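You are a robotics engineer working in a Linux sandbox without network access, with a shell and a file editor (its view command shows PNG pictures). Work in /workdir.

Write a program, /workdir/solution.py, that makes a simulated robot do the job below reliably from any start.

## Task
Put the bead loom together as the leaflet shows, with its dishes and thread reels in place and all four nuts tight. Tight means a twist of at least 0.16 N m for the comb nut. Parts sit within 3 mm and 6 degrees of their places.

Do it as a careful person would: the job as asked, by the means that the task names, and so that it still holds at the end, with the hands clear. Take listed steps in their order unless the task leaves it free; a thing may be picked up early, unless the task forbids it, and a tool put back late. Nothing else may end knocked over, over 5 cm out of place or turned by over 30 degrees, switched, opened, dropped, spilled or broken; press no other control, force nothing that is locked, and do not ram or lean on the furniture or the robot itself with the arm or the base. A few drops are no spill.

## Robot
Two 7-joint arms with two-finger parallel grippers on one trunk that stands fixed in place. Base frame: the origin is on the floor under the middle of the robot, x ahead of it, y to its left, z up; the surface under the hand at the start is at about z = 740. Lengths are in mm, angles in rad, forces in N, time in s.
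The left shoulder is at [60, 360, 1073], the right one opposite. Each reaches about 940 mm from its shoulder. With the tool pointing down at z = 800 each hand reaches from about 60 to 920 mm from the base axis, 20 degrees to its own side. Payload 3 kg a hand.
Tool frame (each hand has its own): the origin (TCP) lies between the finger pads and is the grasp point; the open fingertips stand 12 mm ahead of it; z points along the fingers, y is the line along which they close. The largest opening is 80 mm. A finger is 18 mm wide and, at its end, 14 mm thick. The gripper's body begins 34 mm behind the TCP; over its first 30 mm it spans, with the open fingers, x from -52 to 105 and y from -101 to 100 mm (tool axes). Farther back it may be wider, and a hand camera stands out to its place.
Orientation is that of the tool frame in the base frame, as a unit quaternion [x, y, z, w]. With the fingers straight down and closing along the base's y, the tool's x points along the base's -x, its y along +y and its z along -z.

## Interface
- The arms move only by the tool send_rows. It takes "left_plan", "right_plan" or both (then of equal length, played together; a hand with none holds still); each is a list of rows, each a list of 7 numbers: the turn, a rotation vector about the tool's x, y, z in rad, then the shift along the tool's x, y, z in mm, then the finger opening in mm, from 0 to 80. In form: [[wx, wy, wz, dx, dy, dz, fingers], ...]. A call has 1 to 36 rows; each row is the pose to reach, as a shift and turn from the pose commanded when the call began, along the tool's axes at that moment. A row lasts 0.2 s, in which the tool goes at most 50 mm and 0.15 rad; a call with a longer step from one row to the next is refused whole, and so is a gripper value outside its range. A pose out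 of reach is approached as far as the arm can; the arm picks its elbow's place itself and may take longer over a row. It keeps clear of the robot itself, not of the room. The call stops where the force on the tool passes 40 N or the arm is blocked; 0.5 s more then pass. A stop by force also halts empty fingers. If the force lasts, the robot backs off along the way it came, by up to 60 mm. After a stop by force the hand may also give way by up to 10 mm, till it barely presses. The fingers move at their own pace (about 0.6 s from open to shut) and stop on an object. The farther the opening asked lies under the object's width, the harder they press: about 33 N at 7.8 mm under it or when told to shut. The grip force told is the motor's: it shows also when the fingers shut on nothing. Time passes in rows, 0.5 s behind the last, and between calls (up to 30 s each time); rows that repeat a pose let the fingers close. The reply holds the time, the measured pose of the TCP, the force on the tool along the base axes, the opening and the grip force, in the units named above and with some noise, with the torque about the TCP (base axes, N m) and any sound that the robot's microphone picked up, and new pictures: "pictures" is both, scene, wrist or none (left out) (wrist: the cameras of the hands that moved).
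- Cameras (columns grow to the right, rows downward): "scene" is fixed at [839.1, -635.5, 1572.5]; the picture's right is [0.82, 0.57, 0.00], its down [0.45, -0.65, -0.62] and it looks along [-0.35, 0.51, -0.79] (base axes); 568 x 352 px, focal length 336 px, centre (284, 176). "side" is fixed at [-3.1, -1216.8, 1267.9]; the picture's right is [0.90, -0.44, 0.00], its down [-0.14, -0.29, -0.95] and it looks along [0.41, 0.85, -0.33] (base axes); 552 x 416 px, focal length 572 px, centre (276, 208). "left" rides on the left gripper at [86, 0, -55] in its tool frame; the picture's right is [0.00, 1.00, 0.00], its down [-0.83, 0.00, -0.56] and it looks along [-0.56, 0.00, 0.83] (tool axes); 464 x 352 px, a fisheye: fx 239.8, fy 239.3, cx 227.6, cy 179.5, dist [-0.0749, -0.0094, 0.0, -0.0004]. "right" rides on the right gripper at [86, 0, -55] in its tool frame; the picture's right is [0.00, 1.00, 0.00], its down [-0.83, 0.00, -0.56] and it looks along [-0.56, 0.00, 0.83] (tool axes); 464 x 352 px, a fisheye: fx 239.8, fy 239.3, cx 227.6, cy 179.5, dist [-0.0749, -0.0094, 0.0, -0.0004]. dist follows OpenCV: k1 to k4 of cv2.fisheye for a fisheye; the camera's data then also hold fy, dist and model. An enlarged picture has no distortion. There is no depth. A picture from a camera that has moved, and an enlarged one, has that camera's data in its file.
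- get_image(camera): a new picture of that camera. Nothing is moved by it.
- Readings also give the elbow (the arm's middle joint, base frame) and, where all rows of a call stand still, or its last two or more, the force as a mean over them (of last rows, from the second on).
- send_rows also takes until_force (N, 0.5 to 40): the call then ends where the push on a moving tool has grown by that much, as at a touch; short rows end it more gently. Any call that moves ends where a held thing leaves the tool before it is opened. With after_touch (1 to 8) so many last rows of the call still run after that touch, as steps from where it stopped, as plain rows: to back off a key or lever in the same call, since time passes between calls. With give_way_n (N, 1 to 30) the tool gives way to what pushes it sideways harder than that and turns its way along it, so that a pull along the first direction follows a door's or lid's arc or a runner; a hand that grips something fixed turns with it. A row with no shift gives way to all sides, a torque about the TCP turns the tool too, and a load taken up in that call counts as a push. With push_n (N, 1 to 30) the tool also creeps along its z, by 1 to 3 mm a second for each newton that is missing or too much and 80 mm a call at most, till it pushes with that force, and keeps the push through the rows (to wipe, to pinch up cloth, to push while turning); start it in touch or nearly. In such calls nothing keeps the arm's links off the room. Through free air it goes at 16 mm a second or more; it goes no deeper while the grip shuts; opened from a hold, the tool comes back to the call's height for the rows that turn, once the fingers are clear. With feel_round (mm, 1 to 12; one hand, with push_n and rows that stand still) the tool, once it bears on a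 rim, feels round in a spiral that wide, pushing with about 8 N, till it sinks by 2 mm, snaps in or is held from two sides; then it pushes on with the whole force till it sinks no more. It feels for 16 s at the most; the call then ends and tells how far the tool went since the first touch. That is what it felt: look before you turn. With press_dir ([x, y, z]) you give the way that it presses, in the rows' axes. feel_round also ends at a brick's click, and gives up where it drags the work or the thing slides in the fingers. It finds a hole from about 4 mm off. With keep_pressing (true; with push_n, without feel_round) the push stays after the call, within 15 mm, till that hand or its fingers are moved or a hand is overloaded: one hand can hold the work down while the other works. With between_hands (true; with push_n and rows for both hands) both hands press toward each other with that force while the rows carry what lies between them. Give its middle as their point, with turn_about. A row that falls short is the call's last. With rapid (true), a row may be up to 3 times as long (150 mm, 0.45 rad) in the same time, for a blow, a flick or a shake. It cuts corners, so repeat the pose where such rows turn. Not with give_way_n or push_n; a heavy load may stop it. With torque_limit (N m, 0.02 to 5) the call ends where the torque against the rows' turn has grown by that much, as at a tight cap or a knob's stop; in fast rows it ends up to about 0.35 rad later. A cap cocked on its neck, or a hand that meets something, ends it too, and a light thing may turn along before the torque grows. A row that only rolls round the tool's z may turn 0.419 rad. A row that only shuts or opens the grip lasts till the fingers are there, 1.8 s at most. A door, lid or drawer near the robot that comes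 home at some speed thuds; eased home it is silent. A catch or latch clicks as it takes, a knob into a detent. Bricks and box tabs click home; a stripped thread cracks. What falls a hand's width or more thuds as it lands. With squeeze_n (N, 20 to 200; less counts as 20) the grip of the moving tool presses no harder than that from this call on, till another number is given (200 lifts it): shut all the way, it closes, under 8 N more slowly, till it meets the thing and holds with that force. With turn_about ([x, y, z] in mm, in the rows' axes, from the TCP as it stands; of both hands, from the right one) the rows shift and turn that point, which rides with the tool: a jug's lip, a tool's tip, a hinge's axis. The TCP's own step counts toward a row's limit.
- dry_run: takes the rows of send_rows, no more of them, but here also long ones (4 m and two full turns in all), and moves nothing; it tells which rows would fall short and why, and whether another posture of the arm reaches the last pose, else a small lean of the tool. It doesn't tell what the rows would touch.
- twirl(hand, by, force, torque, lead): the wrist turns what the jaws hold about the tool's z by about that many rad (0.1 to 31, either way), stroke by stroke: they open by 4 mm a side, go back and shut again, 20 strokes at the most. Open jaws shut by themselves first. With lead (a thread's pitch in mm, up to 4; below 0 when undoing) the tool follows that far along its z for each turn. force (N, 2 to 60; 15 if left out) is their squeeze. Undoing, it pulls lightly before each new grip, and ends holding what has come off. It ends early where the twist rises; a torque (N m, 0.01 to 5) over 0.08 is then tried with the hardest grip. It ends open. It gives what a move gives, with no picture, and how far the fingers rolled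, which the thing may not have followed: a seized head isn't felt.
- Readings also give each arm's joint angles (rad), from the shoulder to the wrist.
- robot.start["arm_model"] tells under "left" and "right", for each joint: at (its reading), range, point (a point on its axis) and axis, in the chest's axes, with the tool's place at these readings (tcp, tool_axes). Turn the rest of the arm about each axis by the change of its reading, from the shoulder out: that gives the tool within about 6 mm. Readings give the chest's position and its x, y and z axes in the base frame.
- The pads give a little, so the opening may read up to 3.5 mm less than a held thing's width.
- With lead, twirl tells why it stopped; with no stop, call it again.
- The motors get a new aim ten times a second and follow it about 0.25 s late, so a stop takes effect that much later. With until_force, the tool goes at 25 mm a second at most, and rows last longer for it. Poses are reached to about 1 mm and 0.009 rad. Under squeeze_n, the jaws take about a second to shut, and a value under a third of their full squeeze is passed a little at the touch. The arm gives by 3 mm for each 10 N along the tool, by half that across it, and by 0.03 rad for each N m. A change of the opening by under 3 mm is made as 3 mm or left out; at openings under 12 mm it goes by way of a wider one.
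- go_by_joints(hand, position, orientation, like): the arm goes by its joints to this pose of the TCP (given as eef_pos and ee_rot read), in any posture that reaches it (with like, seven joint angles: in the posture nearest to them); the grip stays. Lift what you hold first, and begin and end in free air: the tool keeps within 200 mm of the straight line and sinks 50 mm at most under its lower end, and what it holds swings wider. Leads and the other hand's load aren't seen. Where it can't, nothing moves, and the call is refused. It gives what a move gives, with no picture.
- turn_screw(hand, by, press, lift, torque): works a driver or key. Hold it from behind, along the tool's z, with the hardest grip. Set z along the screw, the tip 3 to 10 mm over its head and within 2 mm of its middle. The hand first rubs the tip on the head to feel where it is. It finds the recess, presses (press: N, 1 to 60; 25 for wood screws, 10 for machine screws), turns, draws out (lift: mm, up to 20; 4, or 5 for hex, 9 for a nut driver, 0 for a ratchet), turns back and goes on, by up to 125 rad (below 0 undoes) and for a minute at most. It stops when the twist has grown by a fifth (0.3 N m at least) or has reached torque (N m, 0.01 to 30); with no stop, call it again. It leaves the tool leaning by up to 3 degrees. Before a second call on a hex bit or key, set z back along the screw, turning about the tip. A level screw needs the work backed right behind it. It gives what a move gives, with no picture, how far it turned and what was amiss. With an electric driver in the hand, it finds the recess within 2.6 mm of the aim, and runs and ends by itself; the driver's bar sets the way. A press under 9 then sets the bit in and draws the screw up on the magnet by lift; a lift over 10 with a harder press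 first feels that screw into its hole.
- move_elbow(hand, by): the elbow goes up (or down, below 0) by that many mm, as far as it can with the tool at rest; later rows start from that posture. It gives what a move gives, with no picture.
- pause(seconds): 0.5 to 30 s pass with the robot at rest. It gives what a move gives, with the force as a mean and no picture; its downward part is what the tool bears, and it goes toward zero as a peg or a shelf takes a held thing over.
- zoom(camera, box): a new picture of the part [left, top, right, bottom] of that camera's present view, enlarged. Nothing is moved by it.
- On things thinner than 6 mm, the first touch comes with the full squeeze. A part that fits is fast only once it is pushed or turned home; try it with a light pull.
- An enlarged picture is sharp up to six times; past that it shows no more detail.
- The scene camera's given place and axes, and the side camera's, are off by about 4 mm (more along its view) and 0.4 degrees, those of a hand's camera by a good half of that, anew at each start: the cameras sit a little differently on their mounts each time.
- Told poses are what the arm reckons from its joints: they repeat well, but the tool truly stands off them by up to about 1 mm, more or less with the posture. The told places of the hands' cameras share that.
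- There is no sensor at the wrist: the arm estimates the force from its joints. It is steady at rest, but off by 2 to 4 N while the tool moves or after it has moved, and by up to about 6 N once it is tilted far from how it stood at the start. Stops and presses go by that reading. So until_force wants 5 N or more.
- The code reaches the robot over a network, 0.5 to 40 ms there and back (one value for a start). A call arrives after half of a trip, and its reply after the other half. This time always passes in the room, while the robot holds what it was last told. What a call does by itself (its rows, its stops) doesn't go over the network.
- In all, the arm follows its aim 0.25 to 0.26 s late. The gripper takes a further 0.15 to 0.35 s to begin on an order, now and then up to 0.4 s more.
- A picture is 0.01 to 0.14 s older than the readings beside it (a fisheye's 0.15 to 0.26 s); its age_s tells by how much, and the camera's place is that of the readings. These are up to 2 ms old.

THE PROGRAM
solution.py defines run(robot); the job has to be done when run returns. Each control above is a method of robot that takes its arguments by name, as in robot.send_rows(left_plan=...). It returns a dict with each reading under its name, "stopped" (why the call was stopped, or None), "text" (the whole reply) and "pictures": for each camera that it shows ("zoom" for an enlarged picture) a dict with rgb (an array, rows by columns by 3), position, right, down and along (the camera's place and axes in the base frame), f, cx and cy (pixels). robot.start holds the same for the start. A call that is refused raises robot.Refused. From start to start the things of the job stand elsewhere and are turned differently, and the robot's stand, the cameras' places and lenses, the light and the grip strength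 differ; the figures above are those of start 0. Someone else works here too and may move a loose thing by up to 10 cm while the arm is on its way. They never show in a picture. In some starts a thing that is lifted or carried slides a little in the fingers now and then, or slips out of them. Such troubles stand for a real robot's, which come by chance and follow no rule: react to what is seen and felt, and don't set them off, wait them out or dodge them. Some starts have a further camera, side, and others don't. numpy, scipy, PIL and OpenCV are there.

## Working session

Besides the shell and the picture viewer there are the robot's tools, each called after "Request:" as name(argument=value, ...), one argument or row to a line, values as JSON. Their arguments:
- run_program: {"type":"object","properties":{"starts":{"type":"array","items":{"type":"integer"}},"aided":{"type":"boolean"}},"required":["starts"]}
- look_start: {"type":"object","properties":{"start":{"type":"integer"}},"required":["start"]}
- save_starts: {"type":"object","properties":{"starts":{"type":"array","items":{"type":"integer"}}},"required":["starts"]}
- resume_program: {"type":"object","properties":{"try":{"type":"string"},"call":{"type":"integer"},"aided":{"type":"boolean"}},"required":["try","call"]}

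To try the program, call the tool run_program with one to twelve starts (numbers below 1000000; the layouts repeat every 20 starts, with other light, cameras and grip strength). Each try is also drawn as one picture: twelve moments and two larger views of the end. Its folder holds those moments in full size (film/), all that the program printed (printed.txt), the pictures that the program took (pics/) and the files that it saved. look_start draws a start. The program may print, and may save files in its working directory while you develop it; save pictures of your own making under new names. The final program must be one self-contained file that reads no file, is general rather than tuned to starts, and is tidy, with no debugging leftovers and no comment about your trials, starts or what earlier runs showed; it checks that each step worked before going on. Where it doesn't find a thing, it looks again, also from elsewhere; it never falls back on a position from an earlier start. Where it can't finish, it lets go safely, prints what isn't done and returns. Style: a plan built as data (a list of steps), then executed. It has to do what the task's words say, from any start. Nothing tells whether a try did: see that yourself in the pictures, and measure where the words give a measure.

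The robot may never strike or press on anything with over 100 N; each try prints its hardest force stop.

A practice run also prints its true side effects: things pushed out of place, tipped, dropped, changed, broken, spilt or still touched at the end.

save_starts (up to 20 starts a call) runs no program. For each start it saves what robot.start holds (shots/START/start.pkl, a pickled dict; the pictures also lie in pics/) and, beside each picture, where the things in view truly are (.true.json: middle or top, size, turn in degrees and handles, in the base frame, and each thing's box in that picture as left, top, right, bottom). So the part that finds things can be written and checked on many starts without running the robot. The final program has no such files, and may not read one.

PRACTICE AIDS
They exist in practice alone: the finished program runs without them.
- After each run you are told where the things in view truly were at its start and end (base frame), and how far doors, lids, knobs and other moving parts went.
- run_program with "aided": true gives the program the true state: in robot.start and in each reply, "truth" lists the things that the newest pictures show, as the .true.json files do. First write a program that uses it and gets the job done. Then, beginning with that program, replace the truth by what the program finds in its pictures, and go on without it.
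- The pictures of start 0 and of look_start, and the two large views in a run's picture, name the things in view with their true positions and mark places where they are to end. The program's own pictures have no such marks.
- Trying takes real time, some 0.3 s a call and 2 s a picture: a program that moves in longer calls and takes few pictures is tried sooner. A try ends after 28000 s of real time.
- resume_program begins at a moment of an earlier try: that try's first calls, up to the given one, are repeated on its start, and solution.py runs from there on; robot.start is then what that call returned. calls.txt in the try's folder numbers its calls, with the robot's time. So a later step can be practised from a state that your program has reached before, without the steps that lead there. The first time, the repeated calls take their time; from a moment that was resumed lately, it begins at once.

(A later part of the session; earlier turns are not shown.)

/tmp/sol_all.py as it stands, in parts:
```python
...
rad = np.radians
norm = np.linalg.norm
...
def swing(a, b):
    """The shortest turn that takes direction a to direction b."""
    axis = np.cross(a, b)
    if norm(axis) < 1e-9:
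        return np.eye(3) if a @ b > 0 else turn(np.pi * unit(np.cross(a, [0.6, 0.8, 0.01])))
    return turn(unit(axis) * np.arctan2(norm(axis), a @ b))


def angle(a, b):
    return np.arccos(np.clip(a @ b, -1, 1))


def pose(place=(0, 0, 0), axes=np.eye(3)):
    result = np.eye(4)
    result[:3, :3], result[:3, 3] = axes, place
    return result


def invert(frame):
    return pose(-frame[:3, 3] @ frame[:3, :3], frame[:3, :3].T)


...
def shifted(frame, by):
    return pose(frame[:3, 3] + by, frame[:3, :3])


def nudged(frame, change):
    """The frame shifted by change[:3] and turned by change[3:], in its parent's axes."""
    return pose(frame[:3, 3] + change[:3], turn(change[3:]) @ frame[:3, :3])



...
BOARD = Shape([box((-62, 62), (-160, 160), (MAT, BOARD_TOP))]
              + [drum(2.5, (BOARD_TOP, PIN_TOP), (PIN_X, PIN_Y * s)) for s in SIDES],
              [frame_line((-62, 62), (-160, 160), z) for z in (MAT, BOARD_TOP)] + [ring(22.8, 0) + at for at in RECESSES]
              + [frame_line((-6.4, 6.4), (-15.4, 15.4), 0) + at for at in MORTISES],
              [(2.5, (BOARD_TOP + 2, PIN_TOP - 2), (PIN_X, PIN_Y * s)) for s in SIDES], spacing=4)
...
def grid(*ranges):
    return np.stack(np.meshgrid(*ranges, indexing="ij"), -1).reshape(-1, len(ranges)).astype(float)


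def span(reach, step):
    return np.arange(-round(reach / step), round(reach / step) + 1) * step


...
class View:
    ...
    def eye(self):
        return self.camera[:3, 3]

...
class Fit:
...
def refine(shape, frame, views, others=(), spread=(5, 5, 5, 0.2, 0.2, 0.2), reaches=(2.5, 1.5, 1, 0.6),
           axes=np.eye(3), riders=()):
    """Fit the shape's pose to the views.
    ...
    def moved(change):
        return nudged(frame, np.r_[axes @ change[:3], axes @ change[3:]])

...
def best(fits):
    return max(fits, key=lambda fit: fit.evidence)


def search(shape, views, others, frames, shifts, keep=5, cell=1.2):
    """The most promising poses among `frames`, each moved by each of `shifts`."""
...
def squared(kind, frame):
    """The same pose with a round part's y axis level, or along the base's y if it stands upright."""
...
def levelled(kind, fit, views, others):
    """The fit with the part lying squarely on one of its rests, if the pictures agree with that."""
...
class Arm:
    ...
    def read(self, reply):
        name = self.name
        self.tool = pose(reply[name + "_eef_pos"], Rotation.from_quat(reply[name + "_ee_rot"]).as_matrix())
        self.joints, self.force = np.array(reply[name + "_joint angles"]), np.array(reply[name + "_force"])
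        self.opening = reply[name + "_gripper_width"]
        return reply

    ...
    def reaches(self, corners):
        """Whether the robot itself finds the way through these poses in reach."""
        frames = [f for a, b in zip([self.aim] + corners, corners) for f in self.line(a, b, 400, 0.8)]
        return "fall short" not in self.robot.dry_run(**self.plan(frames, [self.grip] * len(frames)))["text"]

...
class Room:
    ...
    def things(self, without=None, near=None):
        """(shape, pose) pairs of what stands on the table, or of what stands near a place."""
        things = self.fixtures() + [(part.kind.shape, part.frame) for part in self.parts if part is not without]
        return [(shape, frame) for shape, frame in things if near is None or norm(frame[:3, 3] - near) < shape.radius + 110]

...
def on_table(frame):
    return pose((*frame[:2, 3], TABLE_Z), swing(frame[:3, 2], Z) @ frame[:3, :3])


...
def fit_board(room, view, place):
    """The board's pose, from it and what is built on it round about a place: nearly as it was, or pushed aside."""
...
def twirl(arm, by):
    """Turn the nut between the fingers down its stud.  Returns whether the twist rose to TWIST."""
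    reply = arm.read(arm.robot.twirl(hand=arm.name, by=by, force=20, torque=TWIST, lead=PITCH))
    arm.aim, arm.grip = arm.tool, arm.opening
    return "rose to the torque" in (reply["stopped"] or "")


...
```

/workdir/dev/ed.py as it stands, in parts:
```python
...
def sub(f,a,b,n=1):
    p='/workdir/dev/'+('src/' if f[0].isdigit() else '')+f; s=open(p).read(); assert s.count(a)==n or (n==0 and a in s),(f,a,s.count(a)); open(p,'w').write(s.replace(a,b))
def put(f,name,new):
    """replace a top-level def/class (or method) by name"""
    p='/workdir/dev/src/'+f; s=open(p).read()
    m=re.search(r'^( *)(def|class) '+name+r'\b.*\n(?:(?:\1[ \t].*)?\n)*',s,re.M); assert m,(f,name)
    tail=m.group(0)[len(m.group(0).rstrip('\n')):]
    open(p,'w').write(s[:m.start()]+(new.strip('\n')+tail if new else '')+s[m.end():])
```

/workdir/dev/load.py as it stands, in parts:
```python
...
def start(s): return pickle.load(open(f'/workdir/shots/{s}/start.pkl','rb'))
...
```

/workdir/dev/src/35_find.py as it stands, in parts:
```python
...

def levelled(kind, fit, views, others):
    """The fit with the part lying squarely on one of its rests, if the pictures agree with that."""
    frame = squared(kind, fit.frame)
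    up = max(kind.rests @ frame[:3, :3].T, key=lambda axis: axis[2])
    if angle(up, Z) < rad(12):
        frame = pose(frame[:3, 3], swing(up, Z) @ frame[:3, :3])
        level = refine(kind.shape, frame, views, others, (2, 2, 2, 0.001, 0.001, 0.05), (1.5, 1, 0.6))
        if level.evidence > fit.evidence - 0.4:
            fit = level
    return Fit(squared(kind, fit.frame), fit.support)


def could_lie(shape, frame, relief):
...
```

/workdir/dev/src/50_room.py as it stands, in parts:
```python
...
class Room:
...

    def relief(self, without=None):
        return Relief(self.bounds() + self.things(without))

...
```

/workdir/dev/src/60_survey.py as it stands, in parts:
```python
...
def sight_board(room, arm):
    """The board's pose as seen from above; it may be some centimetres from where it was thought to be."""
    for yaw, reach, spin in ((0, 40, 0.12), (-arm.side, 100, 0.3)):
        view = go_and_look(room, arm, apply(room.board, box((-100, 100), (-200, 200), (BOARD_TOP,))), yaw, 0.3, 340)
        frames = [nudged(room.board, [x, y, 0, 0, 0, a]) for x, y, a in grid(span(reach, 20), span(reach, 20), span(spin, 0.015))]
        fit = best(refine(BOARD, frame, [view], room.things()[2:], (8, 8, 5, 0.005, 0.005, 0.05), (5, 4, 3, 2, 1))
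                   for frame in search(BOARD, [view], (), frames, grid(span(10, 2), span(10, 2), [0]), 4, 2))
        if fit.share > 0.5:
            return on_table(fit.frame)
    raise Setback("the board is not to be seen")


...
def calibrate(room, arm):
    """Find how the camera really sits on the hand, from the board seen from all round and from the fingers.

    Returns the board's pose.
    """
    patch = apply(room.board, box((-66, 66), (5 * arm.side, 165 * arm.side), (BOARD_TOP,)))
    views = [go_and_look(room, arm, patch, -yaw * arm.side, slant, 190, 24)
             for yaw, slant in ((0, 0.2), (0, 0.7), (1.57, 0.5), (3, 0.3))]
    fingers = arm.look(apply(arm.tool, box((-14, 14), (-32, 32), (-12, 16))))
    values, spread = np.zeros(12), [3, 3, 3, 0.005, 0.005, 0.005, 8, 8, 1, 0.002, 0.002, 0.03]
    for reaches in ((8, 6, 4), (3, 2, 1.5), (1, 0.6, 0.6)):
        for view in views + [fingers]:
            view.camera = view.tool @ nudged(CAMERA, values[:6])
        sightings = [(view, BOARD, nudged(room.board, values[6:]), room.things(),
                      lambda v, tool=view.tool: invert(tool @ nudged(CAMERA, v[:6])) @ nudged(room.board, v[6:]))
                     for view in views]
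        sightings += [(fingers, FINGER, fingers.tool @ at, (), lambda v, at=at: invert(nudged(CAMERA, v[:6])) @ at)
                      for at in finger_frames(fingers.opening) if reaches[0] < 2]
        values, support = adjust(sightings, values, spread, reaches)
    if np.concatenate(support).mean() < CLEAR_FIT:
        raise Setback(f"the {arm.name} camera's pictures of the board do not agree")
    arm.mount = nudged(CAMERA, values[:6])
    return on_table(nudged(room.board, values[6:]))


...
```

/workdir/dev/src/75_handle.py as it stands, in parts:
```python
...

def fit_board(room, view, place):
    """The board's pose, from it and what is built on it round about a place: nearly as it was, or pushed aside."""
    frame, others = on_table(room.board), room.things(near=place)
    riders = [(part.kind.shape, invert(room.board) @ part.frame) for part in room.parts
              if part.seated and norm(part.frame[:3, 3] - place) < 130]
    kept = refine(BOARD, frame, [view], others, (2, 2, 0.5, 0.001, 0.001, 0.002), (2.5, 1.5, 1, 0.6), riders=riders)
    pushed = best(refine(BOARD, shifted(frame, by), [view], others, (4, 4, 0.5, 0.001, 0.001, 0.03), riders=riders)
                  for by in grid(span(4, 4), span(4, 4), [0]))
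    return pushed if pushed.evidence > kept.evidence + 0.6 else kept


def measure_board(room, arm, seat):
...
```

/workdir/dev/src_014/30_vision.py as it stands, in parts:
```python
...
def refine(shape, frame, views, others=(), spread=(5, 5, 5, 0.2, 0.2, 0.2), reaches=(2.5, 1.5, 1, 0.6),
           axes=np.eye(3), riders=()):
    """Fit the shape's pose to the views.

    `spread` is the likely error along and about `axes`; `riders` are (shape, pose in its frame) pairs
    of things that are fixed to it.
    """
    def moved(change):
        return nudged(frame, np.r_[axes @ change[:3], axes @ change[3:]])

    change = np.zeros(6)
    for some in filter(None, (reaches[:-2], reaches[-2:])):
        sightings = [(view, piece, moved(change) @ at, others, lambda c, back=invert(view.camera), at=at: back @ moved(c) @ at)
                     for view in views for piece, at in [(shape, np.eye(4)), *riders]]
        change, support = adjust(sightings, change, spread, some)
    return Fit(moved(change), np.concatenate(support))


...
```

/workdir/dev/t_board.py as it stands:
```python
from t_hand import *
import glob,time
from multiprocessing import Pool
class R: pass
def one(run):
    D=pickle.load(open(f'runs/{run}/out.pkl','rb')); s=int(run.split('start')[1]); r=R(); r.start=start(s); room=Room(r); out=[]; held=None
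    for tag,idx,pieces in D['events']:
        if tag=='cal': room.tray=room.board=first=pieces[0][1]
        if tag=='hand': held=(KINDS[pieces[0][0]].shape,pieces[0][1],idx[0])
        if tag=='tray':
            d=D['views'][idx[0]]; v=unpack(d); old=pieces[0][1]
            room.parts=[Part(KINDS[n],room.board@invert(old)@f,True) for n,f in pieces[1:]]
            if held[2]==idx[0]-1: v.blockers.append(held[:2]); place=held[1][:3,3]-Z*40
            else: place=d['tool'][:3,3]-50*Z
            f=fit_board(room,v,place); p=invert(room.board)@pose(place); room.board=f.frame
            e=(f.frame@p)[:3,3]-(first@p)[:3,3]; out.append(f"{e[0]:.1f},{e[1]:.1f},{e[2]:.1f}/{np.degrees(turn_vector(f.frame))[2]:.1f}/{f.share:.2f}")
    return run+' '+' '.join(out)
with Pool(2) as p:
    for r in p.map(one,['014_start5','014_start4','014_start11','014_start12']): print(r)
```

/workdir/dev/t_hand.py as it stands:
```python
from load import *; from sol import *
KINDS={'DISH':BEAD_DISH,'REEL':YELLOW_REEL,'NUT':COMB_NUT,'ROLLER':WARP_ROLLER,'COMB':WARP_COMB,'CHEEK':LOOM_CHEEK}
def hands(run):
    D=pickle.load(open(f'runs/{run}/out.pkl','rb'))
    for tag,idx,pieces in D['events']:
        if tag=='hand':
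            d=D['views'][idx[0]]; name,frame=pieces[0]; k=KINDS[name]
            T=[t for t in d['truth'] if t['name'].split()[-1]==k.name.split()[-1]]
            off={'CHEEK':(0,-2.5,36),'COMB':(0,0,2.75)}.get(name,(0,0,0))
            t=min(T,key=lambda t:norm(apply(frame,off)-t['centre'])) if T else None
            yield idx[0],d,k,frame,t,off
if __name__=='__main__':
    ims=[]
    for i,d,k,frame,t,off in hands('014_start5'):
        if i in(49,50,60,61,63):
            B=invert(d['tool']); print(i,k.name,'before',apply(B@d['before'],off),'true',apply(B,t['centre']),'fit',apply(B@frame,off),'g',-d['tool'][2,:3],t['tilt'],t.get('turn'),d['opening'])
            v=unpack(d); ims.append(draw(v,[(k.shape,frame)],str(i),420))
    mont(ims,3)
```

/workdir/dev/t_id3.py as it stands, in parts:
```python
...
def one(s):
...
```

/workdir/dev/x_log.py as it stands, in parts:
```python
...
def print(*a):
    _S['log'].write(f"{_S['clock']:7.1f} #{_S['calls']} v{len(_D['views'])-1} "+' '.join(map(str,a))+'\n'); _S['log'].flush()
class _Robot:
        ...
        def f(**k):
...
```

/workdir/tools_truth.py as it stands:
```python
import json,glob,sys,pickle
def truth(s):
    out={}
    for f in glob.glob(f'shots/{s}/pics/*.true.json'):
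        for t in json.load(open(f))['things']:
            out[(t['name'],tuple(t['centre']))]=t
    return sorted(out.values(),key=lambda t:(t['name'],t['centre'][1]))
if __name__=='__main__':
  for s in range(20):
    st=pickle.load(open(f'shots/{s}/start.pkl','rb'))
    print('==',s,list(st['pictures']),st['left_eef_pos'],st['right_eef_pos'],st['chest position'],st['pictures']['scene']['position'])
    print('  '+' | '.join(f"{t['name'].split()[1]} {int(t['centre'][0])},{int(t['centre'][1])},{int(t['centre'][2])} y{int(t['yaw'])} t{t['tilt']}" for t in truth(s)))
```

```bash
cd /workdir/dev; cat ed.py; python - <<'E'
from ed import *
sub('30_vision','''    change = np.zeros(6)
    for some in filter(None, (reaches[:-2], reaches[-2:])):
        sightings = [(view, piece, moved(change) @ at, others, lambda c, back=invert(view.camera), at=at: back @ moved(c) @ at)
                     for view in views for piece, at in [(shape, np.eye(4)), *riders]]
''','''    change, pieces = np.zeros(6), [(shape, np.eye(4)), *riders]
    for some in filter(None, (reaches[:-2], reaches[-2:])):
        placed = [(piece, moved(change) @ at) for piece, at in pieces]
        sightings = [(view, *placed[i], [*others, *placed[:i], *placed[i + 1:]],
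                      lambda c, back=invert(view.camera), at=at: back @ moved(c) @ at)
                     for view in views for i, (_, at) in enumerate(pieces)]
''')
sub('50_room','''    def relief(self, without=None):''','''    def loose(self):
        """(shape, pose) pairs of the parts that are not built onto the board."""
        return [(part.kind.shape, part.frame) for part in self.parts if not part.seated]

    def relief(self, without=None):''')
sub('60_survey','refine(BOARD, frame, [view], room.things()[2:],','refine(BOARD, frame, [view], room.things()[2:],')
sub('60_survey','nudged(room.board, values[6:]), room.things(),','nudged(room.board, values[6:]), room.loose(),')
put('75_handle','fit_board','''def fit_board(room, view, place):
    """The board's pose, from it and what is built on it round about a place: nearly as it was, or pushed aside."""
    frame = on_table(room.board)
    others = [(shape, at) for shape, at in room.loose() if norm(at[:3, 3] - place) < 180]
    riders = [(part.kind.shape, invert(room.board) @ part.frame) for part in room.parts
              if part.seated and norm(part.frame[:3, 3] - place) < 130]
    kept = refine(BOARD, frame, [view], others, (2, 2, 0.5, 0.001, 0.001, 0.002), (2.5, 1.5, 1, 0.6), riders=riders)
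    pushed = best(refine(BOARD, shifted(frame, by), [view], others, (4, 4, 0.5, 0.001, 0.001, 0.03), riders=riders)
                  for by in grid(span(4, 4), span(4, 4), [0]))
    return pushed if pushed.evidence > kept.evidence + 0.6 else kept
''')
E
time OMP_NUM_THREADS=1 python t_board.py
```

```text
import re
def sub(f,a,b,n=1):
    p='/workdir/dev/'+('src/' if f[0].isdigit() else '')+f; s=open(p).read(); assert s.count(a)==n or (n==0 and a in s),(f,a,s.count(a)); open(p,'w').write(s.replace(a,b))
def put(f,name,new):
    """replace a top-level def/class (or method) by name"""
    p='/workdir/dev/src/'+f; s=open(p).read()
    m=re.search(r'^( *)(def|class) '+name+r'\b.*\n(?:(?:\1[ \t].*)?\n)*',s,re.M); assert m,(f,name)
    tail=m.group(0)[len(m.group(0).rstrip('\n')):]
    open(p,'w').write(s[:m.start()]+(new.strip('\n')+tail if new else '')+s[m.end():])
014_start5 0.1,-0.1,0.5/0.2/0.74 0.1,-0.1,-0.0/0.1/0.89 0.7,-0.5,-0.1/0.1/0.80 4.0,-1.4,0.1/-0.4/0.81 3.0,-0.4,-0.3/-0.3/0.74 5.3,-1.3,0.0/-0.4/0.84 5.0,-0.8,-0.1/-0.4/0.77 1.5,-1.3,-0.0/-0.5/0.87 1.7,-1.3,0.0/-0.5/0.88 1.7,-0.1,0.0/-0.5/0.87 4.5,-0.8,0.3/-0.4/0.78 1.7,-0.8,-0.1/-0.4/0.75 4.9,-0.2,-0.1/-0.4/0.66 2.1,-0.9,0.5/-0.4/0.67 4.8,-1.3,-0.3/-0.3/0.64 4.7,-1.5,-0.1/-0.3/0.65 4.7,-0.2,-0.2/-0.3/0.73 1.8,-1.3,0.3/-0.4/0.71 1.9,-0.4,0.3/-0.3/0.74
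014_start4 -0.0,0.4,-0.1/0.2/0.83 -1.0,0.3,0.2/0.2/0.90 -1.3,0.4,0.4/0.1/0.90 -0.7,0.9,0.4/0.1/0.72 -0.0,0.9,0.0/0.1/0.79 0.3,0.2,0.0/0.1/0.88 -0.8,-4.2,-0.0/0.1/0.60 -1.0,0.7,0.0/0.1/0.88 -0.7,1.0,-0.4/0.1/0.84 -0.9,0.8,-0.2/0.1/0.82 -0.5,0.8,0.2/0.1/0.74 -0.3,0.6,0.6/0.1/0.65
014_start11 -0.3,-0.1,0.0/-0.0/0.85 -0.7,0.5,0.1/-0.0/0.78 0.2,0.0,-0.3/-0.0/0.84 -0.4,0.1,0.3/-0.6/0.82 -0.3,5.0,0.0/-0.0/0.61 -0.0,0.2,-0.0/0.0/0.88 0.0,0.2,-0.0/0.0/0.83 0.0,0.2,0.0/0.0/0.87 -0.2,0.3,-0.5/-0.0/0.80 0.2,0.2,-0.0/-0.0/0.75 0.0,0.3,-0.6/0.0/0.77 -0.0,0.1,0.9/0.1/0.66 -0.2,0.3,-0.5/0.2/0.75 0.2,0.1,-0.6/0.1/0.77 -0.8,-0.1,1.2/0.1/0.70 0.1,0.0,0.3/-0.0/0.69 0.0,0.5,-0.4/-0.0/0.70
014_start12 0.5,0.2,-0.0/0.2/0.72 0.4,0.4,0.1/0.1/0.80 0.3,0.1,0.3/0.2/0.76 0.4,-0.1,-0.2/0.2/0.82 0.7,0.2,-0.0/0.2/0.87 0.8,0.2,-0.0/0.2/0.74 0.1,0.5,0.0/0.1/0.77 0.1,0.2,-0.0/0.2/0.87 1.0,0.3,-0.5/0.1/0.83 -0.3,0.0,-0.2/0.2/0.80 0.9,0.6,0.3/0.3/0.74 0.2,-0.3,-0.7/0.2/0.81 1.0,0.3,-0.1/0.2/0.74 1.1,-0.4,-0.6/0.2/0.78 1.5,-0.1,-0.1/0.3/0.72 0.3,0.0,-0.6/0.3/0.79 0.3,-0.5,-0.2/0.2/0.75Traceback (most recent call last):
  File "<stdin>", line 2, in <module>
  File "/workdir/dev/ed.py", line 3, in sub
    p='/workdir/dev/'+('src/' if f[0].isdigit() else '')+f; s=open(p).read(); assert s.count(a)==n or (n==0 and a in s),(f,a,s.count(a)); open(p,'w').write(s.replace(a,b))
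                                                              ~~~~^^^
FileNotFoundError: [Errno 2] No such file or directory: '/workdir/dev/src/30_vision'

real	0m11.460s
user	0m19.116s
sys	0m0.174s
```

```bash
cd /workdir/dev; cat > ed.py <<'E'
import re
def _p(f): return '/workdir/dev/'+('src/' if f[0].isdigit() else '')+f+('' if f.endswith('.py') else '.py')
def sub(f,a,b,n=1):
    p=_p(f); s=open(p).read(); assert s.count(a)==n or (n==0 and a in s),(f,a,s.count(a)); open(p,'w').write(s.replace(a,b))
def put(f,name,new):
    """replace a top-level def/class (or method) by name"""
    p=_p(f); s=open(p).read()
    m=re.search(r'^( *)(def|class) '+name+r'\b.*\n(?:(?:\1[ \t].*)?\n)*',s,re.M); assert m,(f,name)
    tail=m.group(0)[len(m.group(0).rstrip('\n')):]
    open(p,'w').write(s[:m.start()]+(new.strip('\n')+tail if new else '')+s[m.end():])
E
python - <<'E'
from ed import *
sub('30_vision','''    change = np.zeros(6)
    for some in filter(None, (reaches[:-2], reaches[-2:])):
        sightings = [(view, piece, moved(change) @ at, others, lambda c, back=invert(view.camera), at=at: back @ moved(c) @ at)
                     for view in views for piece, at in [(shape, np.eye(4)), *riders]]
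''','''    change, pieces = np.zeros(6), [(shape, np.eye(4)), *riders]
    for some in filter(None, (reaches[:-2], reaches[-2:])):
        placed = [(piece, moved(change) @ at) for piece, at in pieces]
        sightings = [(view, *placed[i], [*others, *placed[:i], *placed[i + 1:]],
                      lambda c, back=invert(view.camera), at=at: back @ moved(c) @ at)
                     for view in views for i, (_, at) in enumerate(pieces)]
''')
sub('50_room','''    def relief(self, without=None):''','''    def loose(self):
        """(shape, pose) pairs of the parts that are not built onto the board."""
        return [(part.kind.shape, part.frame) for part in self.parts if not part.seated]

    def relief(self, without=None):''')
sub('60_survey','nudged(room.board, values[6:]), room.things(),','nudged(room.board, values[6:]), room.loose(),')
put('75_handle','fit_board','''def fit_board(room, view, place):
    """The board's pose, from it and what is built on it round about a place: nearly as it was, or pushed aside."""
    frame = on_table(room.board)
    others = [(shape, at) for shape, at in room.loose() if norm(at[:3, 3] - place) < 180]
    riders = [(part.kind.shape, invert(room.board) @ part.frame) for part in room.parts
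              if part.seated and norm(part.frame[:3, 3] - place) < 130]
    kept = refine(BOARD, frame, [view], others, (2, 2, 0.5, 0.001, 0.001, 0.002), (2.5, 1.5, 1, 0.6), riders=riders)
    pushed = best(refine(BOARD, shifted(frame, by), [view], others, (4, 4, 0.5, 0.001, 0.001, 0.03), riders=riders)
                  for by in grid(span(4, 4), span(4, 4), [0]))
    return pushed if pushed.evidence > kept.evidence + 0.6 else kept
''')
E
time OMP_NUM_THREADS=1 python t_board.py
```

```text
014_start5 0.7,-0.3,0.0/0.2/0.72 0.1,-0.2,-0.3/0.1/0.87 0.7,-0.4,-0.1/0.1/0.80 4.0,-1.3,0.1/-0.3/0.84 3.0,-0.4,-0.2/-0.3/0.72 5.3,-1.8,0.0/-0.3/0.72 5.0,-0.8,-0.1/-0.4/0.77 1.5,-1.3,-0.0/-0.4/0.70 1.7,-0.6,0.0/-0.5/0.70 1.7,0.5,-0.0/-0.5/0.68 5.3,-0.5,-0.4/0.0/0.80 2.1,-1.0,-0.8/-0.5/0.78 4.9,-0.2,-0.1/-0.5/0.65 2.1,-0.8,0.4/-0.4/0.65 5.0,-1.4,-0.8/-0.4/0.61 4.8,-1.6,-0.1/-0.3/0.65 4.7,0.0,-0.4/-0.3/0.74 1.8,-1.3,0.3/-0.4/0.71 1.9,-0.4,0.3/-0.3/0.73
014_start4 -0.0,0.4,-0.1/0.2/0.83 -1.0,0.4,0.1/0.2/0.88 -1.3,0.4,0.4/0.1/0.90 -0.8,1.0,0.4/0.1/0.71 -0.0,-0.8,-0.0/0.1/0.71 0.3,0.1,-0.0/0.1/0.79 -0.8,0.6,-0.0/0.1/0.69 -1.0,1.0,-0.0/0.1/0.71 -0.7,1.0,-0.4/0.1/0.83 -0.7,0.8,-0.5/0.1/0.77 -0.5,0.7,0.2/0.1/0.74 -0.3,0.6,0.4/0.2/0.63
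014_start11 -0.3,-0.1,0.0/-0.0/0.85 -0.5,0.8,-0.4/-0.1/0.77 0.4,0.2,-0.6/-0.1/0.89 -0.5,0.1,0.3/-0.6/0.83 -0.3,-0.2,-0.0/-0.0/0.70 -0.0,0.2,-0.0/-0.0/0.78 0.0,0.2,-0.1/0.0/0.86 0.0,0.3,-0.0/0.0/0.79 -0.1,0.3,-1.0/-0.0/0.79 0.3,0.1,-0.3/-0.1/0.77 0.0,0.3,-0.6/0.0/0.75 -0.0,0.0,0.9/0.1/0.65 -0.1,0.2,-1.4/0.2/0.74 0.2,0.1,-0.7/0.1/0.76 -0.9,-0.0,1.3/0.1/0.72 0.3,0.1,-0.1/-0.0/0.67 -0.2,0.6,-0.2/0.0/0.69
014_start12 0.5,0.3,0.1/0.1/0.80 0.4,0.5,0.2/0.1/0.80 1.2,-0.2,-0.1/-0.5/0.79 0.3,-0.4,-0.1/0.3/0.82 0.7,-0.1,-0.1/0.3/0.73 0.8,-0.3,-0.0/0.2/0.76 0.1,0.5,0.0/0.2/0.77 0.1,0.2,-0.0/0.2/0.67 1.1,0.3,-0.5/0.1/0.83 -0.3,0.0,-0.2/0.2/0.80 1.1,0.6,0.1/0.3/0.76 0.2,-0.3,-0.7/0.2/0.79 1.0,0.2,-0.2/0.2/0.74 1.1,-0.4,-0.6/0.2/0.78 1.7,-0.1,-0.2/0.2/0.73 0.1,0.0,-0.6/0.2/0.76 0.3,-0.5,-0.3/0.1/0.75
real	0m11.542s
user	0m19.068s
sys	0m0.218s
```

```bash
cd /workdir/dev; python - <<'E'
from ed import *
sub('75_handle','(4, 4, 0.5, 0.001, 0.001, 0.03), riders','(4, 4, 0.5, 0.001, 0.001, 0.012), riders')
E
OMP_NUM_THREADS=1 python t_board.py | cut -c1-260; cat t_id3.py; python - <<'E'
import sys; sys.path.insert(0,'/workdir')
import os; os.chdir('/workdir')
from tools_truth import truth
for t in truth(15): 
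    if 'nut' in t['name']: print(t)
E
```

```text
014_start5 0.7,-0.3,0.0/0.2/0.72 0.1,-0.2,-0.3/0.1/0.87 0.7,-0.4,-0.1/0.1/0.80 4.0,-1.3,0.1/-0.3/0.84 3.0,-0.4,-0.2/-0.3/0.72 5.3,-1.8,0.0/-0.3/0.72 5.0,-0.8,-0.1/-0.4/0.77 1.5,-1.3,-0.0/-0.4/0.70 1.7,-0.6,0.0/-0.5/0.70 1.7,0.5,-0.0/-0.4/0.68 5.3,-0.5,-0.4/0.0
014_start4 -0.0,0.4,-0.1/0.2/0.83 -1.0,0.4,0.1/0.2/0.88 -1.3,0.4,0.4/0.1/0.90 -0.8,1.0,0.4/0.1/0.71 -0.0,-0.8,-0.0/0.1/0.71 0.3,0.1,-0.0/0.1/0.79 -0.8,0.6,-0.0/0.1/0.69 -1.0,1.0,-0.0/0.1/0.71 -0.7,1.0,-0.4/0.1/0.83 -0.7,0.8,-0.5/0.1/0.77 -0.5,0.7,0.2/0.1/0.74 
014_start11 -0.3,-0.1,0.0/-0.0/0.85 -0.5,0.8,-0.4/-0.1/0.77 0.4,0.2,-0.6/-0.1/0.89 -0.4,0.1,0.3/-0.6/0.83 -0.3,-0.2,-0.0/-0.0/0.70 -0.0,0.2,-0.0/-0.0/0.78 0.0,0.2,-0.1/0.0/0.85 0.0,0.3,-0.0/0.0/0.79 -0.1,0.3,-1.0/-0.0/0.79 0.3,0.1,-0.3/-0.1/0.77 0.0,0.3,-0.6/0
014_start12 0.5,0.3,0.1/0.1/0.80 0.4,0.5,0.2/0.1/0.80 1.2,-0.2,-0.1/-0.4/0.79 0.3,-0.4,-0.1/0.3/0.82 0.7,-0.2,-0.1/0.2/0.72 0.8,-0.3,-0.0/0.2/0.77 0.1,0.5,0.0/0.2/0.77 0.1,0.2,-0.0/0.2/0.67 1.1,0.3,-0.5/0.1/0.83 -0.3,0.0,-0.2/0.2/0.80 1.1,0.6,0.1/0.3/0.76 0.2,
from t_id import *
KK=[BEAD_DISH,YELLOW_REEL,GREEN_REEL,COMB_NUT]
def one(s):
    o=col(s); res=[]; rng=np.random.default_rng(s)
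    for i,t in enumerate(o['truth']):
        ks=[k for k in (0,1) if f'thing_{i}_{k}' in o]
        if not ks: continue
        n=o[f'thing_{i}_{ks[0]}']['arm']; m,T=cal[s,n]
        views=[unpack(o[f'thing_{i}_{k}'],m) for k in ks]
        c=np.array(t['centre']); spot=c+rng.uniform(-14,14,3)
        others=[(TRAY,T),(BOARD,T)]+[(k.shape,T@p) for k,p in RACKED if norm((T@p)[:3,3]-c)<k.shape.radius+110]
        t0=time.time(); kind,f=identify(KK,views,others,spot,(736,752))
        e=f.frame[:3,3]-c; tl=np.degrees(angle(f.frame[:3,2],Z))
        res.append((s,t['name'],kind and kind.name,t['tilt'],round(tl,1),e,round(f.share,2),round(time.time()-t0,1),f.frame))
    return res
if __name__=='__main__':
    with Pool(2) as p: R=sum(p.map(one,[c for c in COL if c!=1]),[])
    for r in R:
        if r[1].split()[-1]!=(r[2] or 'x x').split()[-1] or abs(r[3]-r[4])>2.5 or norm(r[5])>1.7 or r[6]<.73: print(r[:8])
    pickle.dump([(r[0],r[2],r[8]) for r in R],open('dev/fits.pkl','wb'))
    E=np.array([r[5] for r in R]); print(len(R),E.mean(0),E.std(0),np.mean([r[7] for r in R]),[r[2][0] for r in R if 'reel' in r[1]])
{'name': 'comb nut', 'centre': [575.0, -431.0, 747.0], 'size': [24.0, 23.0, 14.0], 'yaw': 69.0, 'tilt': 0, 'foot_top_z': [740.0, 754.0], 'box': [11, 105, 19, 115]}
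{'name': 'comb nut', 'centre': [334.0, -374.0, 751.0], 'size': [24.0, 23.0, 14.0], 'yaw': -89.0, 'tilt': 90, 'foot_top_z': [735.0, 768.0]}
{'name': 'comb nut', 'centre': [546.0, 224.0, 759.0], 'size': [24.0, 23.0, 14.0], 'yaw': -152.0, 'tilt': 0, 'foot_top_z': [752.0, 766.0], 'box': [267, 49, 285, 65]}
{'name': 'comb nut', 'centre': [542.0, 295.0, 759.0], 'size': [24.0, 23.0, 14.0], 'yaw': 59.0, 'tilt': 0, 'foot_top_z': [752.0, 766.0], 'box': [306, 52, 324, 68]}
```

```bash
cd /workdir/dev; cat > t_id4.py <<'E'
from t_id3 import *
for r in one(int(sys.argv[1])): print(r[:8])
E
OMP_NUM_THREADS=1 python t_id4.py 15; python - <<'E'
from ed import *
put('35_find','levelled','''def levelled(kind, fit, views, others):
    """The fit with the part lying squarely on one of its rests, if the pictures agree with that."""
    frame = squared(kind, fit.frame)
    up = max(kind.rests @ frame[:3, :3].T, key=lambda axis: axis[2])
    if angle(up, Z) < rad(30):
        frame = pose(frame[:3, 3], swing(up, Z) @ frame[:3, :3])
        level = best(refine(kind.shape, shifted(frame, Z * dz), views, others, (3, 3, 3, 0.001, 0.001, 0.05))
                     for dz in (0, -3, 3))
        if level.evidence > fit.evidence - 0.4:
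            fit = level
    return Fit(squared(kind, fit.frame), fit.support)
''')
E
OMP_NUM_THREADS=1 python t_id4.py 15
```

```text
(15, 'bead dish', 'bead dish', 0, np.float64(0.0), array([-0.21,  0.05,  0.28]), np.float64(0.89), 6.3)
(15, 'thread reel', 'yellow reel', 0, np.float64(0.0), array([-0.23,  0.17,  0.04]), np.float64(0.88), 7.0)
(15, 'bead dish', 'bead dish', 28, np.float64(27.1), array([-0.51, -0.46,  0.32]), np.float64(0.79), 6.7)
(15, 'thread reel', 'green reel', 0, np.float64(0.0), array([-0.53, -0.21,  0.38]), np.float64(0.85), 6.1)
(15, 'comb nut', 'comb nut', 0, np.float64(0.0), array([-0.28,  0.35, -0.5 ]), np.float64(0.75), 6.9)
(15, 'comb nut', 'comb nut', 0, np.float64(18.9), array([ 2.46,  0.42, -3.08]), np.float64(0.63), 6.6)
(15, 'comb nut', 'comb nut', 0, np.float64(1.4), array([0.  , 0.02, 0.44]), np.float64(0.8), 6.5)
(15, 'comb nut', 'comb nut', 90, np.float64(90.0), array([ 0.87,  0.42, -0.44]), np.float64(0.8), 6.8)
(15, 'bead dish', 'bead dish', 0, np.float64(0.0), array([-0.21,  0.05,  0.28]), np.float64(0.89), 6.2)
(15, 'thread reel', 'yellow reel', 0, np.float64(0.0), array([-0.23,  0.17,  0.04]), np.float64(0.88), 6.7)
(15, 'bead dish', 'bead dish', 28, np.float64(27.1), array([-0.51, -0.46,  0.32]), np.float64(0.79), 7.3)
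(15, 'thread reel', 'green reel', 0, np.float64(0.0), array([-0.54, -0.21,  0.38]), np.float64(0.85), 6.2)
(15, 'comb nut', 'comb nut', 0, np.float64(0.0), array([-0.32,  0.27, -0.49]), np.float64(0.76), 6.3)
(15, 'comb nut', 'comb nut', 0, np.float64(0.0), array([-0.08,  0.03, -0.4 ]), np.float64(0.76), 6.4)
(15, 'comb nut', 'comb nut', 0, np.float64(1.4), array([0.  , 0.02, 0.44]), np.float64(0.8), 6.2)
(15, 'comb nut', 'comb nut', 90, np.float64(90.0), array([ 0.88,  0.44, -0.48]), np.float64(0.81), 6.6)
```

```bash
cd /workdir/runs/014_start1; grep -n "twirl" calls.txt | cut -c1-260; sed -n '630,648p' calls.txt | cut -c1-200; grep -n -A12 "nut tight" log.txt | cut -c1-330; cat /workdir/dev/build.py
```

```text
633:633 866.5 s twirl
635:635 927.3 s twirl
638:638 964.1 s twirl
630 802.2 s send_rows
631 803.2 s send_rows
632 804.1 s send_rows
633 866.5 s twirl
634 867.4 s send_rows
635 927.3 s twirl
636 928.2 s send_rows
637 929.2 s send_rows
638 964.1 s twirl
639 965.9 s send_rows
640 966.9 s pause
641 966.9 s zoom
642 967.7 s send_rows
643 970.5 s send_rows
644 971.6 s send_rows
645 972.5 s send_rows
646 973.5 s send_rows
647 974.4 s send_rows
648 975.4 s send_rows
146:  796.8 #625 v114 == near right nut tight real 809 cpu 87
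147-  799.8 #629 v115   tray [ 0.05  0.11 -0.22] [-0.02  0.02  0.02] z 739.8 share 0.79
148-  866.5 #633 v115     twirl {'hand': 'left', 'by': 25, 'force': 20, 'torque': 0.24, 'lead': 0.8}  {'fingers rolled': 18.675, 'strokes': 7}
149-  927.3 #635 v115     twirl {'hand': 'left', 'by': 25, 'force': 20, 'torque': 0.24, 'lead': 0.8}  {'fingers rolled': 15.708, 'strokes': 6}
150-  964.1 #638 v115     twirl {'hand': 'left', 'by': 25, 'force': 20, 'torque': 0.24, 'lead': 0.8} the twist at the wrist rose to the torque asked for {'fingers rolled': 3.805, 'strokes': 4}
151-  966.9 #641 v116   confirm [-0.09  0.01  0.13] [ 0.38 -0.22 -0.01] 0.78 TRUE-err [ 0.15  1.09 -0.24] tilt 0
152-  966.9 #641 v116 == loosen real 1173 cpu 87
153-  984.8 #658 v116   loosen [-0.07, -0.1, -0.11, -0.07, -0.13, -0.16, -0.17, -0.18, -0.19, -0.27, -0.24, -0.3, -0.35, -0.33] 22.1
154-  987.5 #660 v116 == hands clear real 1229 cpu 87
155-  991.7 #661 v116 The loom is put together.
"""build.py [extra files...]: solution.py = src + extras"""
import glob,sys
src='\n'.join(open(f).read() for f in sorted(glob.glob('/workdir/dev/src/*.py')))
src+=''.join('\n\n'+open(f).read() for f in sys.argv[1:])
compile(src,'solution.py','exec')
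open('/workdir/solution.py','w').write(src.rstrip()+'\n')
```

```bash
cd /workdir; cat > solution.py <<'E'
import numpy as np
def run(robot):
    def show(tag, r):
        t=[x for x in r.get('truth',[]) if 'nut' in x['name']]
        print(tag, r.get('stopped'), {k:r[k] for k in r if not k.startswith(('left','right','chest','stop')) and k not in('text','pictures','truth')}, r['left_torque'], r['left_eef_pos'])
    def look():
        r=robot.get_image(camera='left')
        print('   ',[{k:v for k,v in x.items() if k not in('size','box','name','foot_top_z')} for x in r.get('truth',[]) if 'nut' in x['name']])
    look()
    for tq in (0.09,0.12,0.16,0.2,0.24,0.24,0.3,0.4,0.5,0.65,0.8,1.0):
        r=robot.twirl(hand='left',by=12 if tq<0.1 else 3,force=20,torque=tq,lead=0.8); show(tq,r); look()
    print(r['text'])
E
```

```text
(no output)
```

Request:
resume_program(
  try="014_start1",
  call=637,
  aided=true,
)

```text
start 1: the program ran to its end; ended at 1164 s after 25 calls; force stops 0; side effects: none; picture: runs/015_start1/film.png
truly, at the start (base frame, mm): loom cheek middle [730.0, 253.0, 808.0], turned -90.0 degrees; loom cheek middle [730.0, 353.0, 808.0], turned -90.0 degrees; loom cheek middle [730.0, -182.0, 808.0], turned 90.0 degrees; loom cheek middle [730.0, -282.0, 808.0], turned 90.0 degrees; warp roller middle [575.0, 290.0, 772.0], turned 90.0 degrees; warp comb middle [575.0, 230.0, 768.0], turned -90.0 degrees; bead dish middle [470.0, 344.0, 751.0], turned -23.0 degrees; thread reel middle [470.0, -325.0, 756.0], turned 141.0 degrees; warp roller middle [575.0, -220.0, 772.0], turned 90.0 degrees; warp comb middle [575.0, -160.0, 768.0], turned -90.0 degrees; bead dish middle [480.0, 45.0, 758.0], turned 70.0 degrees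; thread reel middle [595.0, -96.0, 768.0], turned 74.0 degrees; comb nut middle [567.0, 430.0, 747.0], turned 151.0 degrees; comb nut middle [805.0, 377.0, 747.0], turned -158.0 degrees; comb nut middle [530.0, -75.0, 759.0], turned -71.0 degrees; comb nut middle [672.0, -222.0, 759.0], turned -88.0 degrees
truly, at the end (base frame, mm): loom cheek middle [737.0, 163.0, 812.0], turned -90.0 degrees; loom cheek middle [653.0, 163.0, 812.0], turned -90.0 degrees; loom cheek middle [737.0, -93.0, 812.0], turned 90.0 degrees; loom cheek middle [653.0, -92.0, 812.0], turned 89.0 degrees; warp roller middle [696.0, 177.0, 812.0], turned 90.0 degrees; warp comb middle [696.0, 147.0, 851.0], turned -91.0 degrees; bead dish middle [673.0, 2.0, 780.0], turned -84.0 degrees; thread reel middle [733.0, 69.0, 792.0], turned -52.0 degrees; warp roller middle [694.0, -106.0, 812.0], turned 90.0 degrees; warp comb middle [695.0, -77.0, 851.0], turned 90.0 degrees; bead dish middle [673.0, 70.0, 780.0], turned -170.0 degrees; thread reel middle [733.0, 2.0, 792.0], turned 89.0 degrees; comb nut middle [653.0, 147.0, 866.0], turned -118.0 degrees; comb nut middle [653.0, -77.0, 861.0], turned 124.0 degrees; comb nut middle [737.0, 147.0, 866.0], turned -41.0 degrees; comb nut middle [737.0, -77.0, 866.0], turned -88.0 degrees
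877.4]
    [{'centre': [653.0, 147.0, 866.0], 'yaw': -118.0, 'tilt': 0}, {'centre': [653.0, -77.0, 861.0], 'yaw': 128.0, 'tilt': 0}, {'centre': [737.0, 147.0, 866.0], 'yaw': -41.0, 'tilt': 0}, {'centre': [737.0, -77.0, 866.0], 'yaw': -88.0, 'tilt': 0}]
0.5 None {'clock': 1089.1, 'fingers rolled': 3.002, 'strokes': 3} [-0.04, 0.1, 0.05] [652.5, -76.5, 878.2]
    [{'centre': [653.0, 147.0, 866.0], 'yaw': -118.0, 'tilt': 0}, {'centre': [653.0, -77.0, 861.0], 'yaw': 128.0, 'tilt': 0}, {'centre': [737.0, 147.0, 866.0], 'yaw': -41.0, 'tilt': 0}, {'centre': [737.0, -77.0, 866.0], 'yaw': -88.0, 'tilt': 0}]
0.65 None {'clock': 1105.1, 'fingers rolled': 3.002, 'strokes': 2} [0.09, 0.07, -0.05] [652.9, -76.0, 878.7]
    [{'centre': [653.0, 147.0, 866.0], 'yaw': -118.0, 'tilt': 0}, {'centre': [653.0, -77.0, 861.0], 'yaw': 127.0, 'tilt': 0}, {'centre': [737.0, 147.0, 866.0], 'yaw': -41.0, 'tilt': 0}, {'centre': [737.0, -77.0, 866.0], 'yaw': -88.0, 'tilt': 0}]
0.8 None {'clock': 1141.2, 'fingers rolled': 3.002, 'strokes': 4} [-0.15, 0.16, -0.01] [653.4, -76.7, 878.1]
    [{'centre': [653.0, 147.0, 866.0], 'yaw': -118.0, 'tilt': 0}, {'centre': [653.0, -77.0, 861.0], 'yaw': 124.0, 'tilt': 0}, {'centre': [737.0, 147.0, 866.0], 'yaw': -41.0, 'tilt': 0}, {'centre': [737.0, -77.0, 866.0], 'yaw': -88.0, 'tilt': 0}]
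1.0 None {'clock': 1164.0, 'fingers rolled': 3.002, 'strokes': 3} [0.05, 0.03, -0.05] [653.5, -75.9, 878.1]
    [{'centre': [653.0, 147.0, 866.0], 'yaw': -118.0, 'tilt': 0}, {'centre': [653.0, -77.0, 861.0], 'yaw': 124.0, 'tilt': 0}, {'centre': [737.0, 147.0, 866.0], 'yaw': -41.0, 'tilt': 0}, {'centre': [737.0, -77.0, 866.0], 'yaw': -88.0, 'tilt': 0}]
clock: 1164.0
left_eef_pos: [653.5, -75.9, 878.1]
left_ee_rot: [0.918, -0.395, -0.002, -0.001]
left_force: [-0.4, -0.7, -0.4]
left_mean force: [-0.54, -0.7, -0.49]
left_torque: [0.05, 0.03, -0.05]
left_gripper_width: 34.6
left_gripper_force: 0.0
left_joint angles: [0.188, 0.923, 0.635, 1.335, -0.571, 1.07, -3.047]
left_elbow: [338.1, 257.2, 1210.1]
right_eef_pos: [501.9, -359.4, 1221.5]
right_ee_rot: [-0.002, 1.0, 0.0, -0.003]
right_force: [-0.9, -1.7, -1.4]
right_mean force: [-0.81, -1.73, -1.36]
right_torque: [0.03, -0.06, -0.03]
right_gripper_width: 34.9
right_gripper_force: 0.1
right_joint angles: [-0.246, -0.377, 0.202, 2.07, 0.075, 1.447, -0.072]
right_elbow: [24.0, -333.8, 1396.8]
chest position: [-0.1, 0.0, 1073.1]
chest axes: [[1.0, 0.0, 0.0], [0.0, 1.0, 0.0], [0.0, 0.0, 1.0]]
fingers rolled: 3.002
strokes: 3
```

```bash
cd /workdir/runs/015_start1; python - <<'E'
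import re
L=open('printed.txt').read().split('\n')
for l in L[:26]:
    if l.startswith('    ['):
        print('     ',[x for x in eval(l.strip()) if x['centre'][:2]==[653.0,-77.0]])
    else: print(l[:230])
E
```

```text
      [{'centre': [653.0, -77.0, 861.0], 'yaw': -29.0, 'tilt': 0}]
0.09 the twist at the wrist rose to the torque asked for {'clock': 962.6, 'fingers rolled': 3.211, 'strokes': 4} [0.03, 0.14, -0.13] [652.9, -76.2, 875.1]
      [{'centre': [653.0, -77.0, 861.0], 'yaw': 138.0, 'tilt': 0}]
0.12 the twist at the wrist rose to the torque asked for {'clock': 974.8, 'fingers rolled': 0.035, 'strokes': 2} [0.07, 0.06, -0.16] [652.6, -76.4, 875.3]
      [{'centre': [653.0, -77.0, 861.0], 'yaw': 132.0, 'tilt': 0}]
0.16 the twist at the wrist rose to the torque asked for {'clock': 986.8, 'fingers rolled': 0.035, 'strokes': 2} [0.25, -0.05, -0.01] [653.1, -76.0, 875.4]
      [{'centre': [653.0, -77.0, 861.0], 'yaw': 130.0, 'tilt': 0}]
0.2 the twist at the wrist rose to the torque asked for {'clock': 998.8, 'fingers rolled': 0.035, 'strokes': 2} [0.02, 0.07, -0.05] [653.0, -76.6, 875.7]
      [{'centre': [653.0, -77.0, 861.0], 'yaw': 131.0, 'tilt': 0}]
0.24 the twist at the wrist rose to the torque asked for {'clock': 1013.1, 'fingers rolled': 0.593, 'strokes': 2} [-0.05, 0.25, -0.04] [653.2, -76.6, 875.9]
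      [{'centre': [653.0, -77.0, 861.0], 'yaw': 130.0, 'tilt': 0}]
0.24 the twist at the wrist rose to the torque asked for {'clock': 1027.3, 'fingers rolled': 0.559, 'strokes': 2} [-0.05, 0.05, -0.05] [653.4, -75.8, 876.2]
      []
0.3 None {'clock': 1045.6, 'fingers rolled': 3.002, 'strokes': 3} [0.13, 0.17, -0.1] [653.0, -76.1, 877.1]
      [{'centre': [653.0, -77.0, 861.0], 'yaw': 128.0, 'tilt': 0}]
0.4 None {'clock': 1064.0, 'fingers rolled': 3.002, 'strokes': 3} [-0.11, 0.27, 0.0] [652.8, -75.9, 877.4]
      [{'centre': [653.0, -77.0, 861.0], 'yaw': 128.0, 'tilt': 0}]
0.5 None {'clock': 1089.1, 'fingers rolled': 3.002, 'strokes': 3} [-0.04, 0.1, 0.05] [652.5, -76.5, 878.2]
      [{'centre': [653.0, -77.0, 861.0], 'yaw': 128.0, 'tilt': 0}]
0.65 None {'clock': 1105.1, 'fingers rolled': 3.002, 'strokes': 2} [0.09, 0.07, -0.05] [652.9, -76.0, 878.7]
      [{'centre': [653.0, -77.0, 861.0], 'yaw': 127.0, 'tilt': 0}]
0.8 None {'clock': 1141.2, 'fingers rolled': 3.002, 'strokes': 4} [-0.15, 0.16, -0.01] [653.4, -76.7, 878.1]
      [{'centre': [653.0, -77.0, 861.0], 'yaw': 124.0, 'tilt': 0}]
1.0 None {'clock': 1164.0, 'fingers rolled': 3.002, 'strokes': 3} [0.05, 0.03, -0.05] [653.5, -75.9, 878.1]
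      [{'centre': [653.0, -77.0, 861.0], 'yaw': 124.0, 'tilt': 0}]
clock: 1164.0
```

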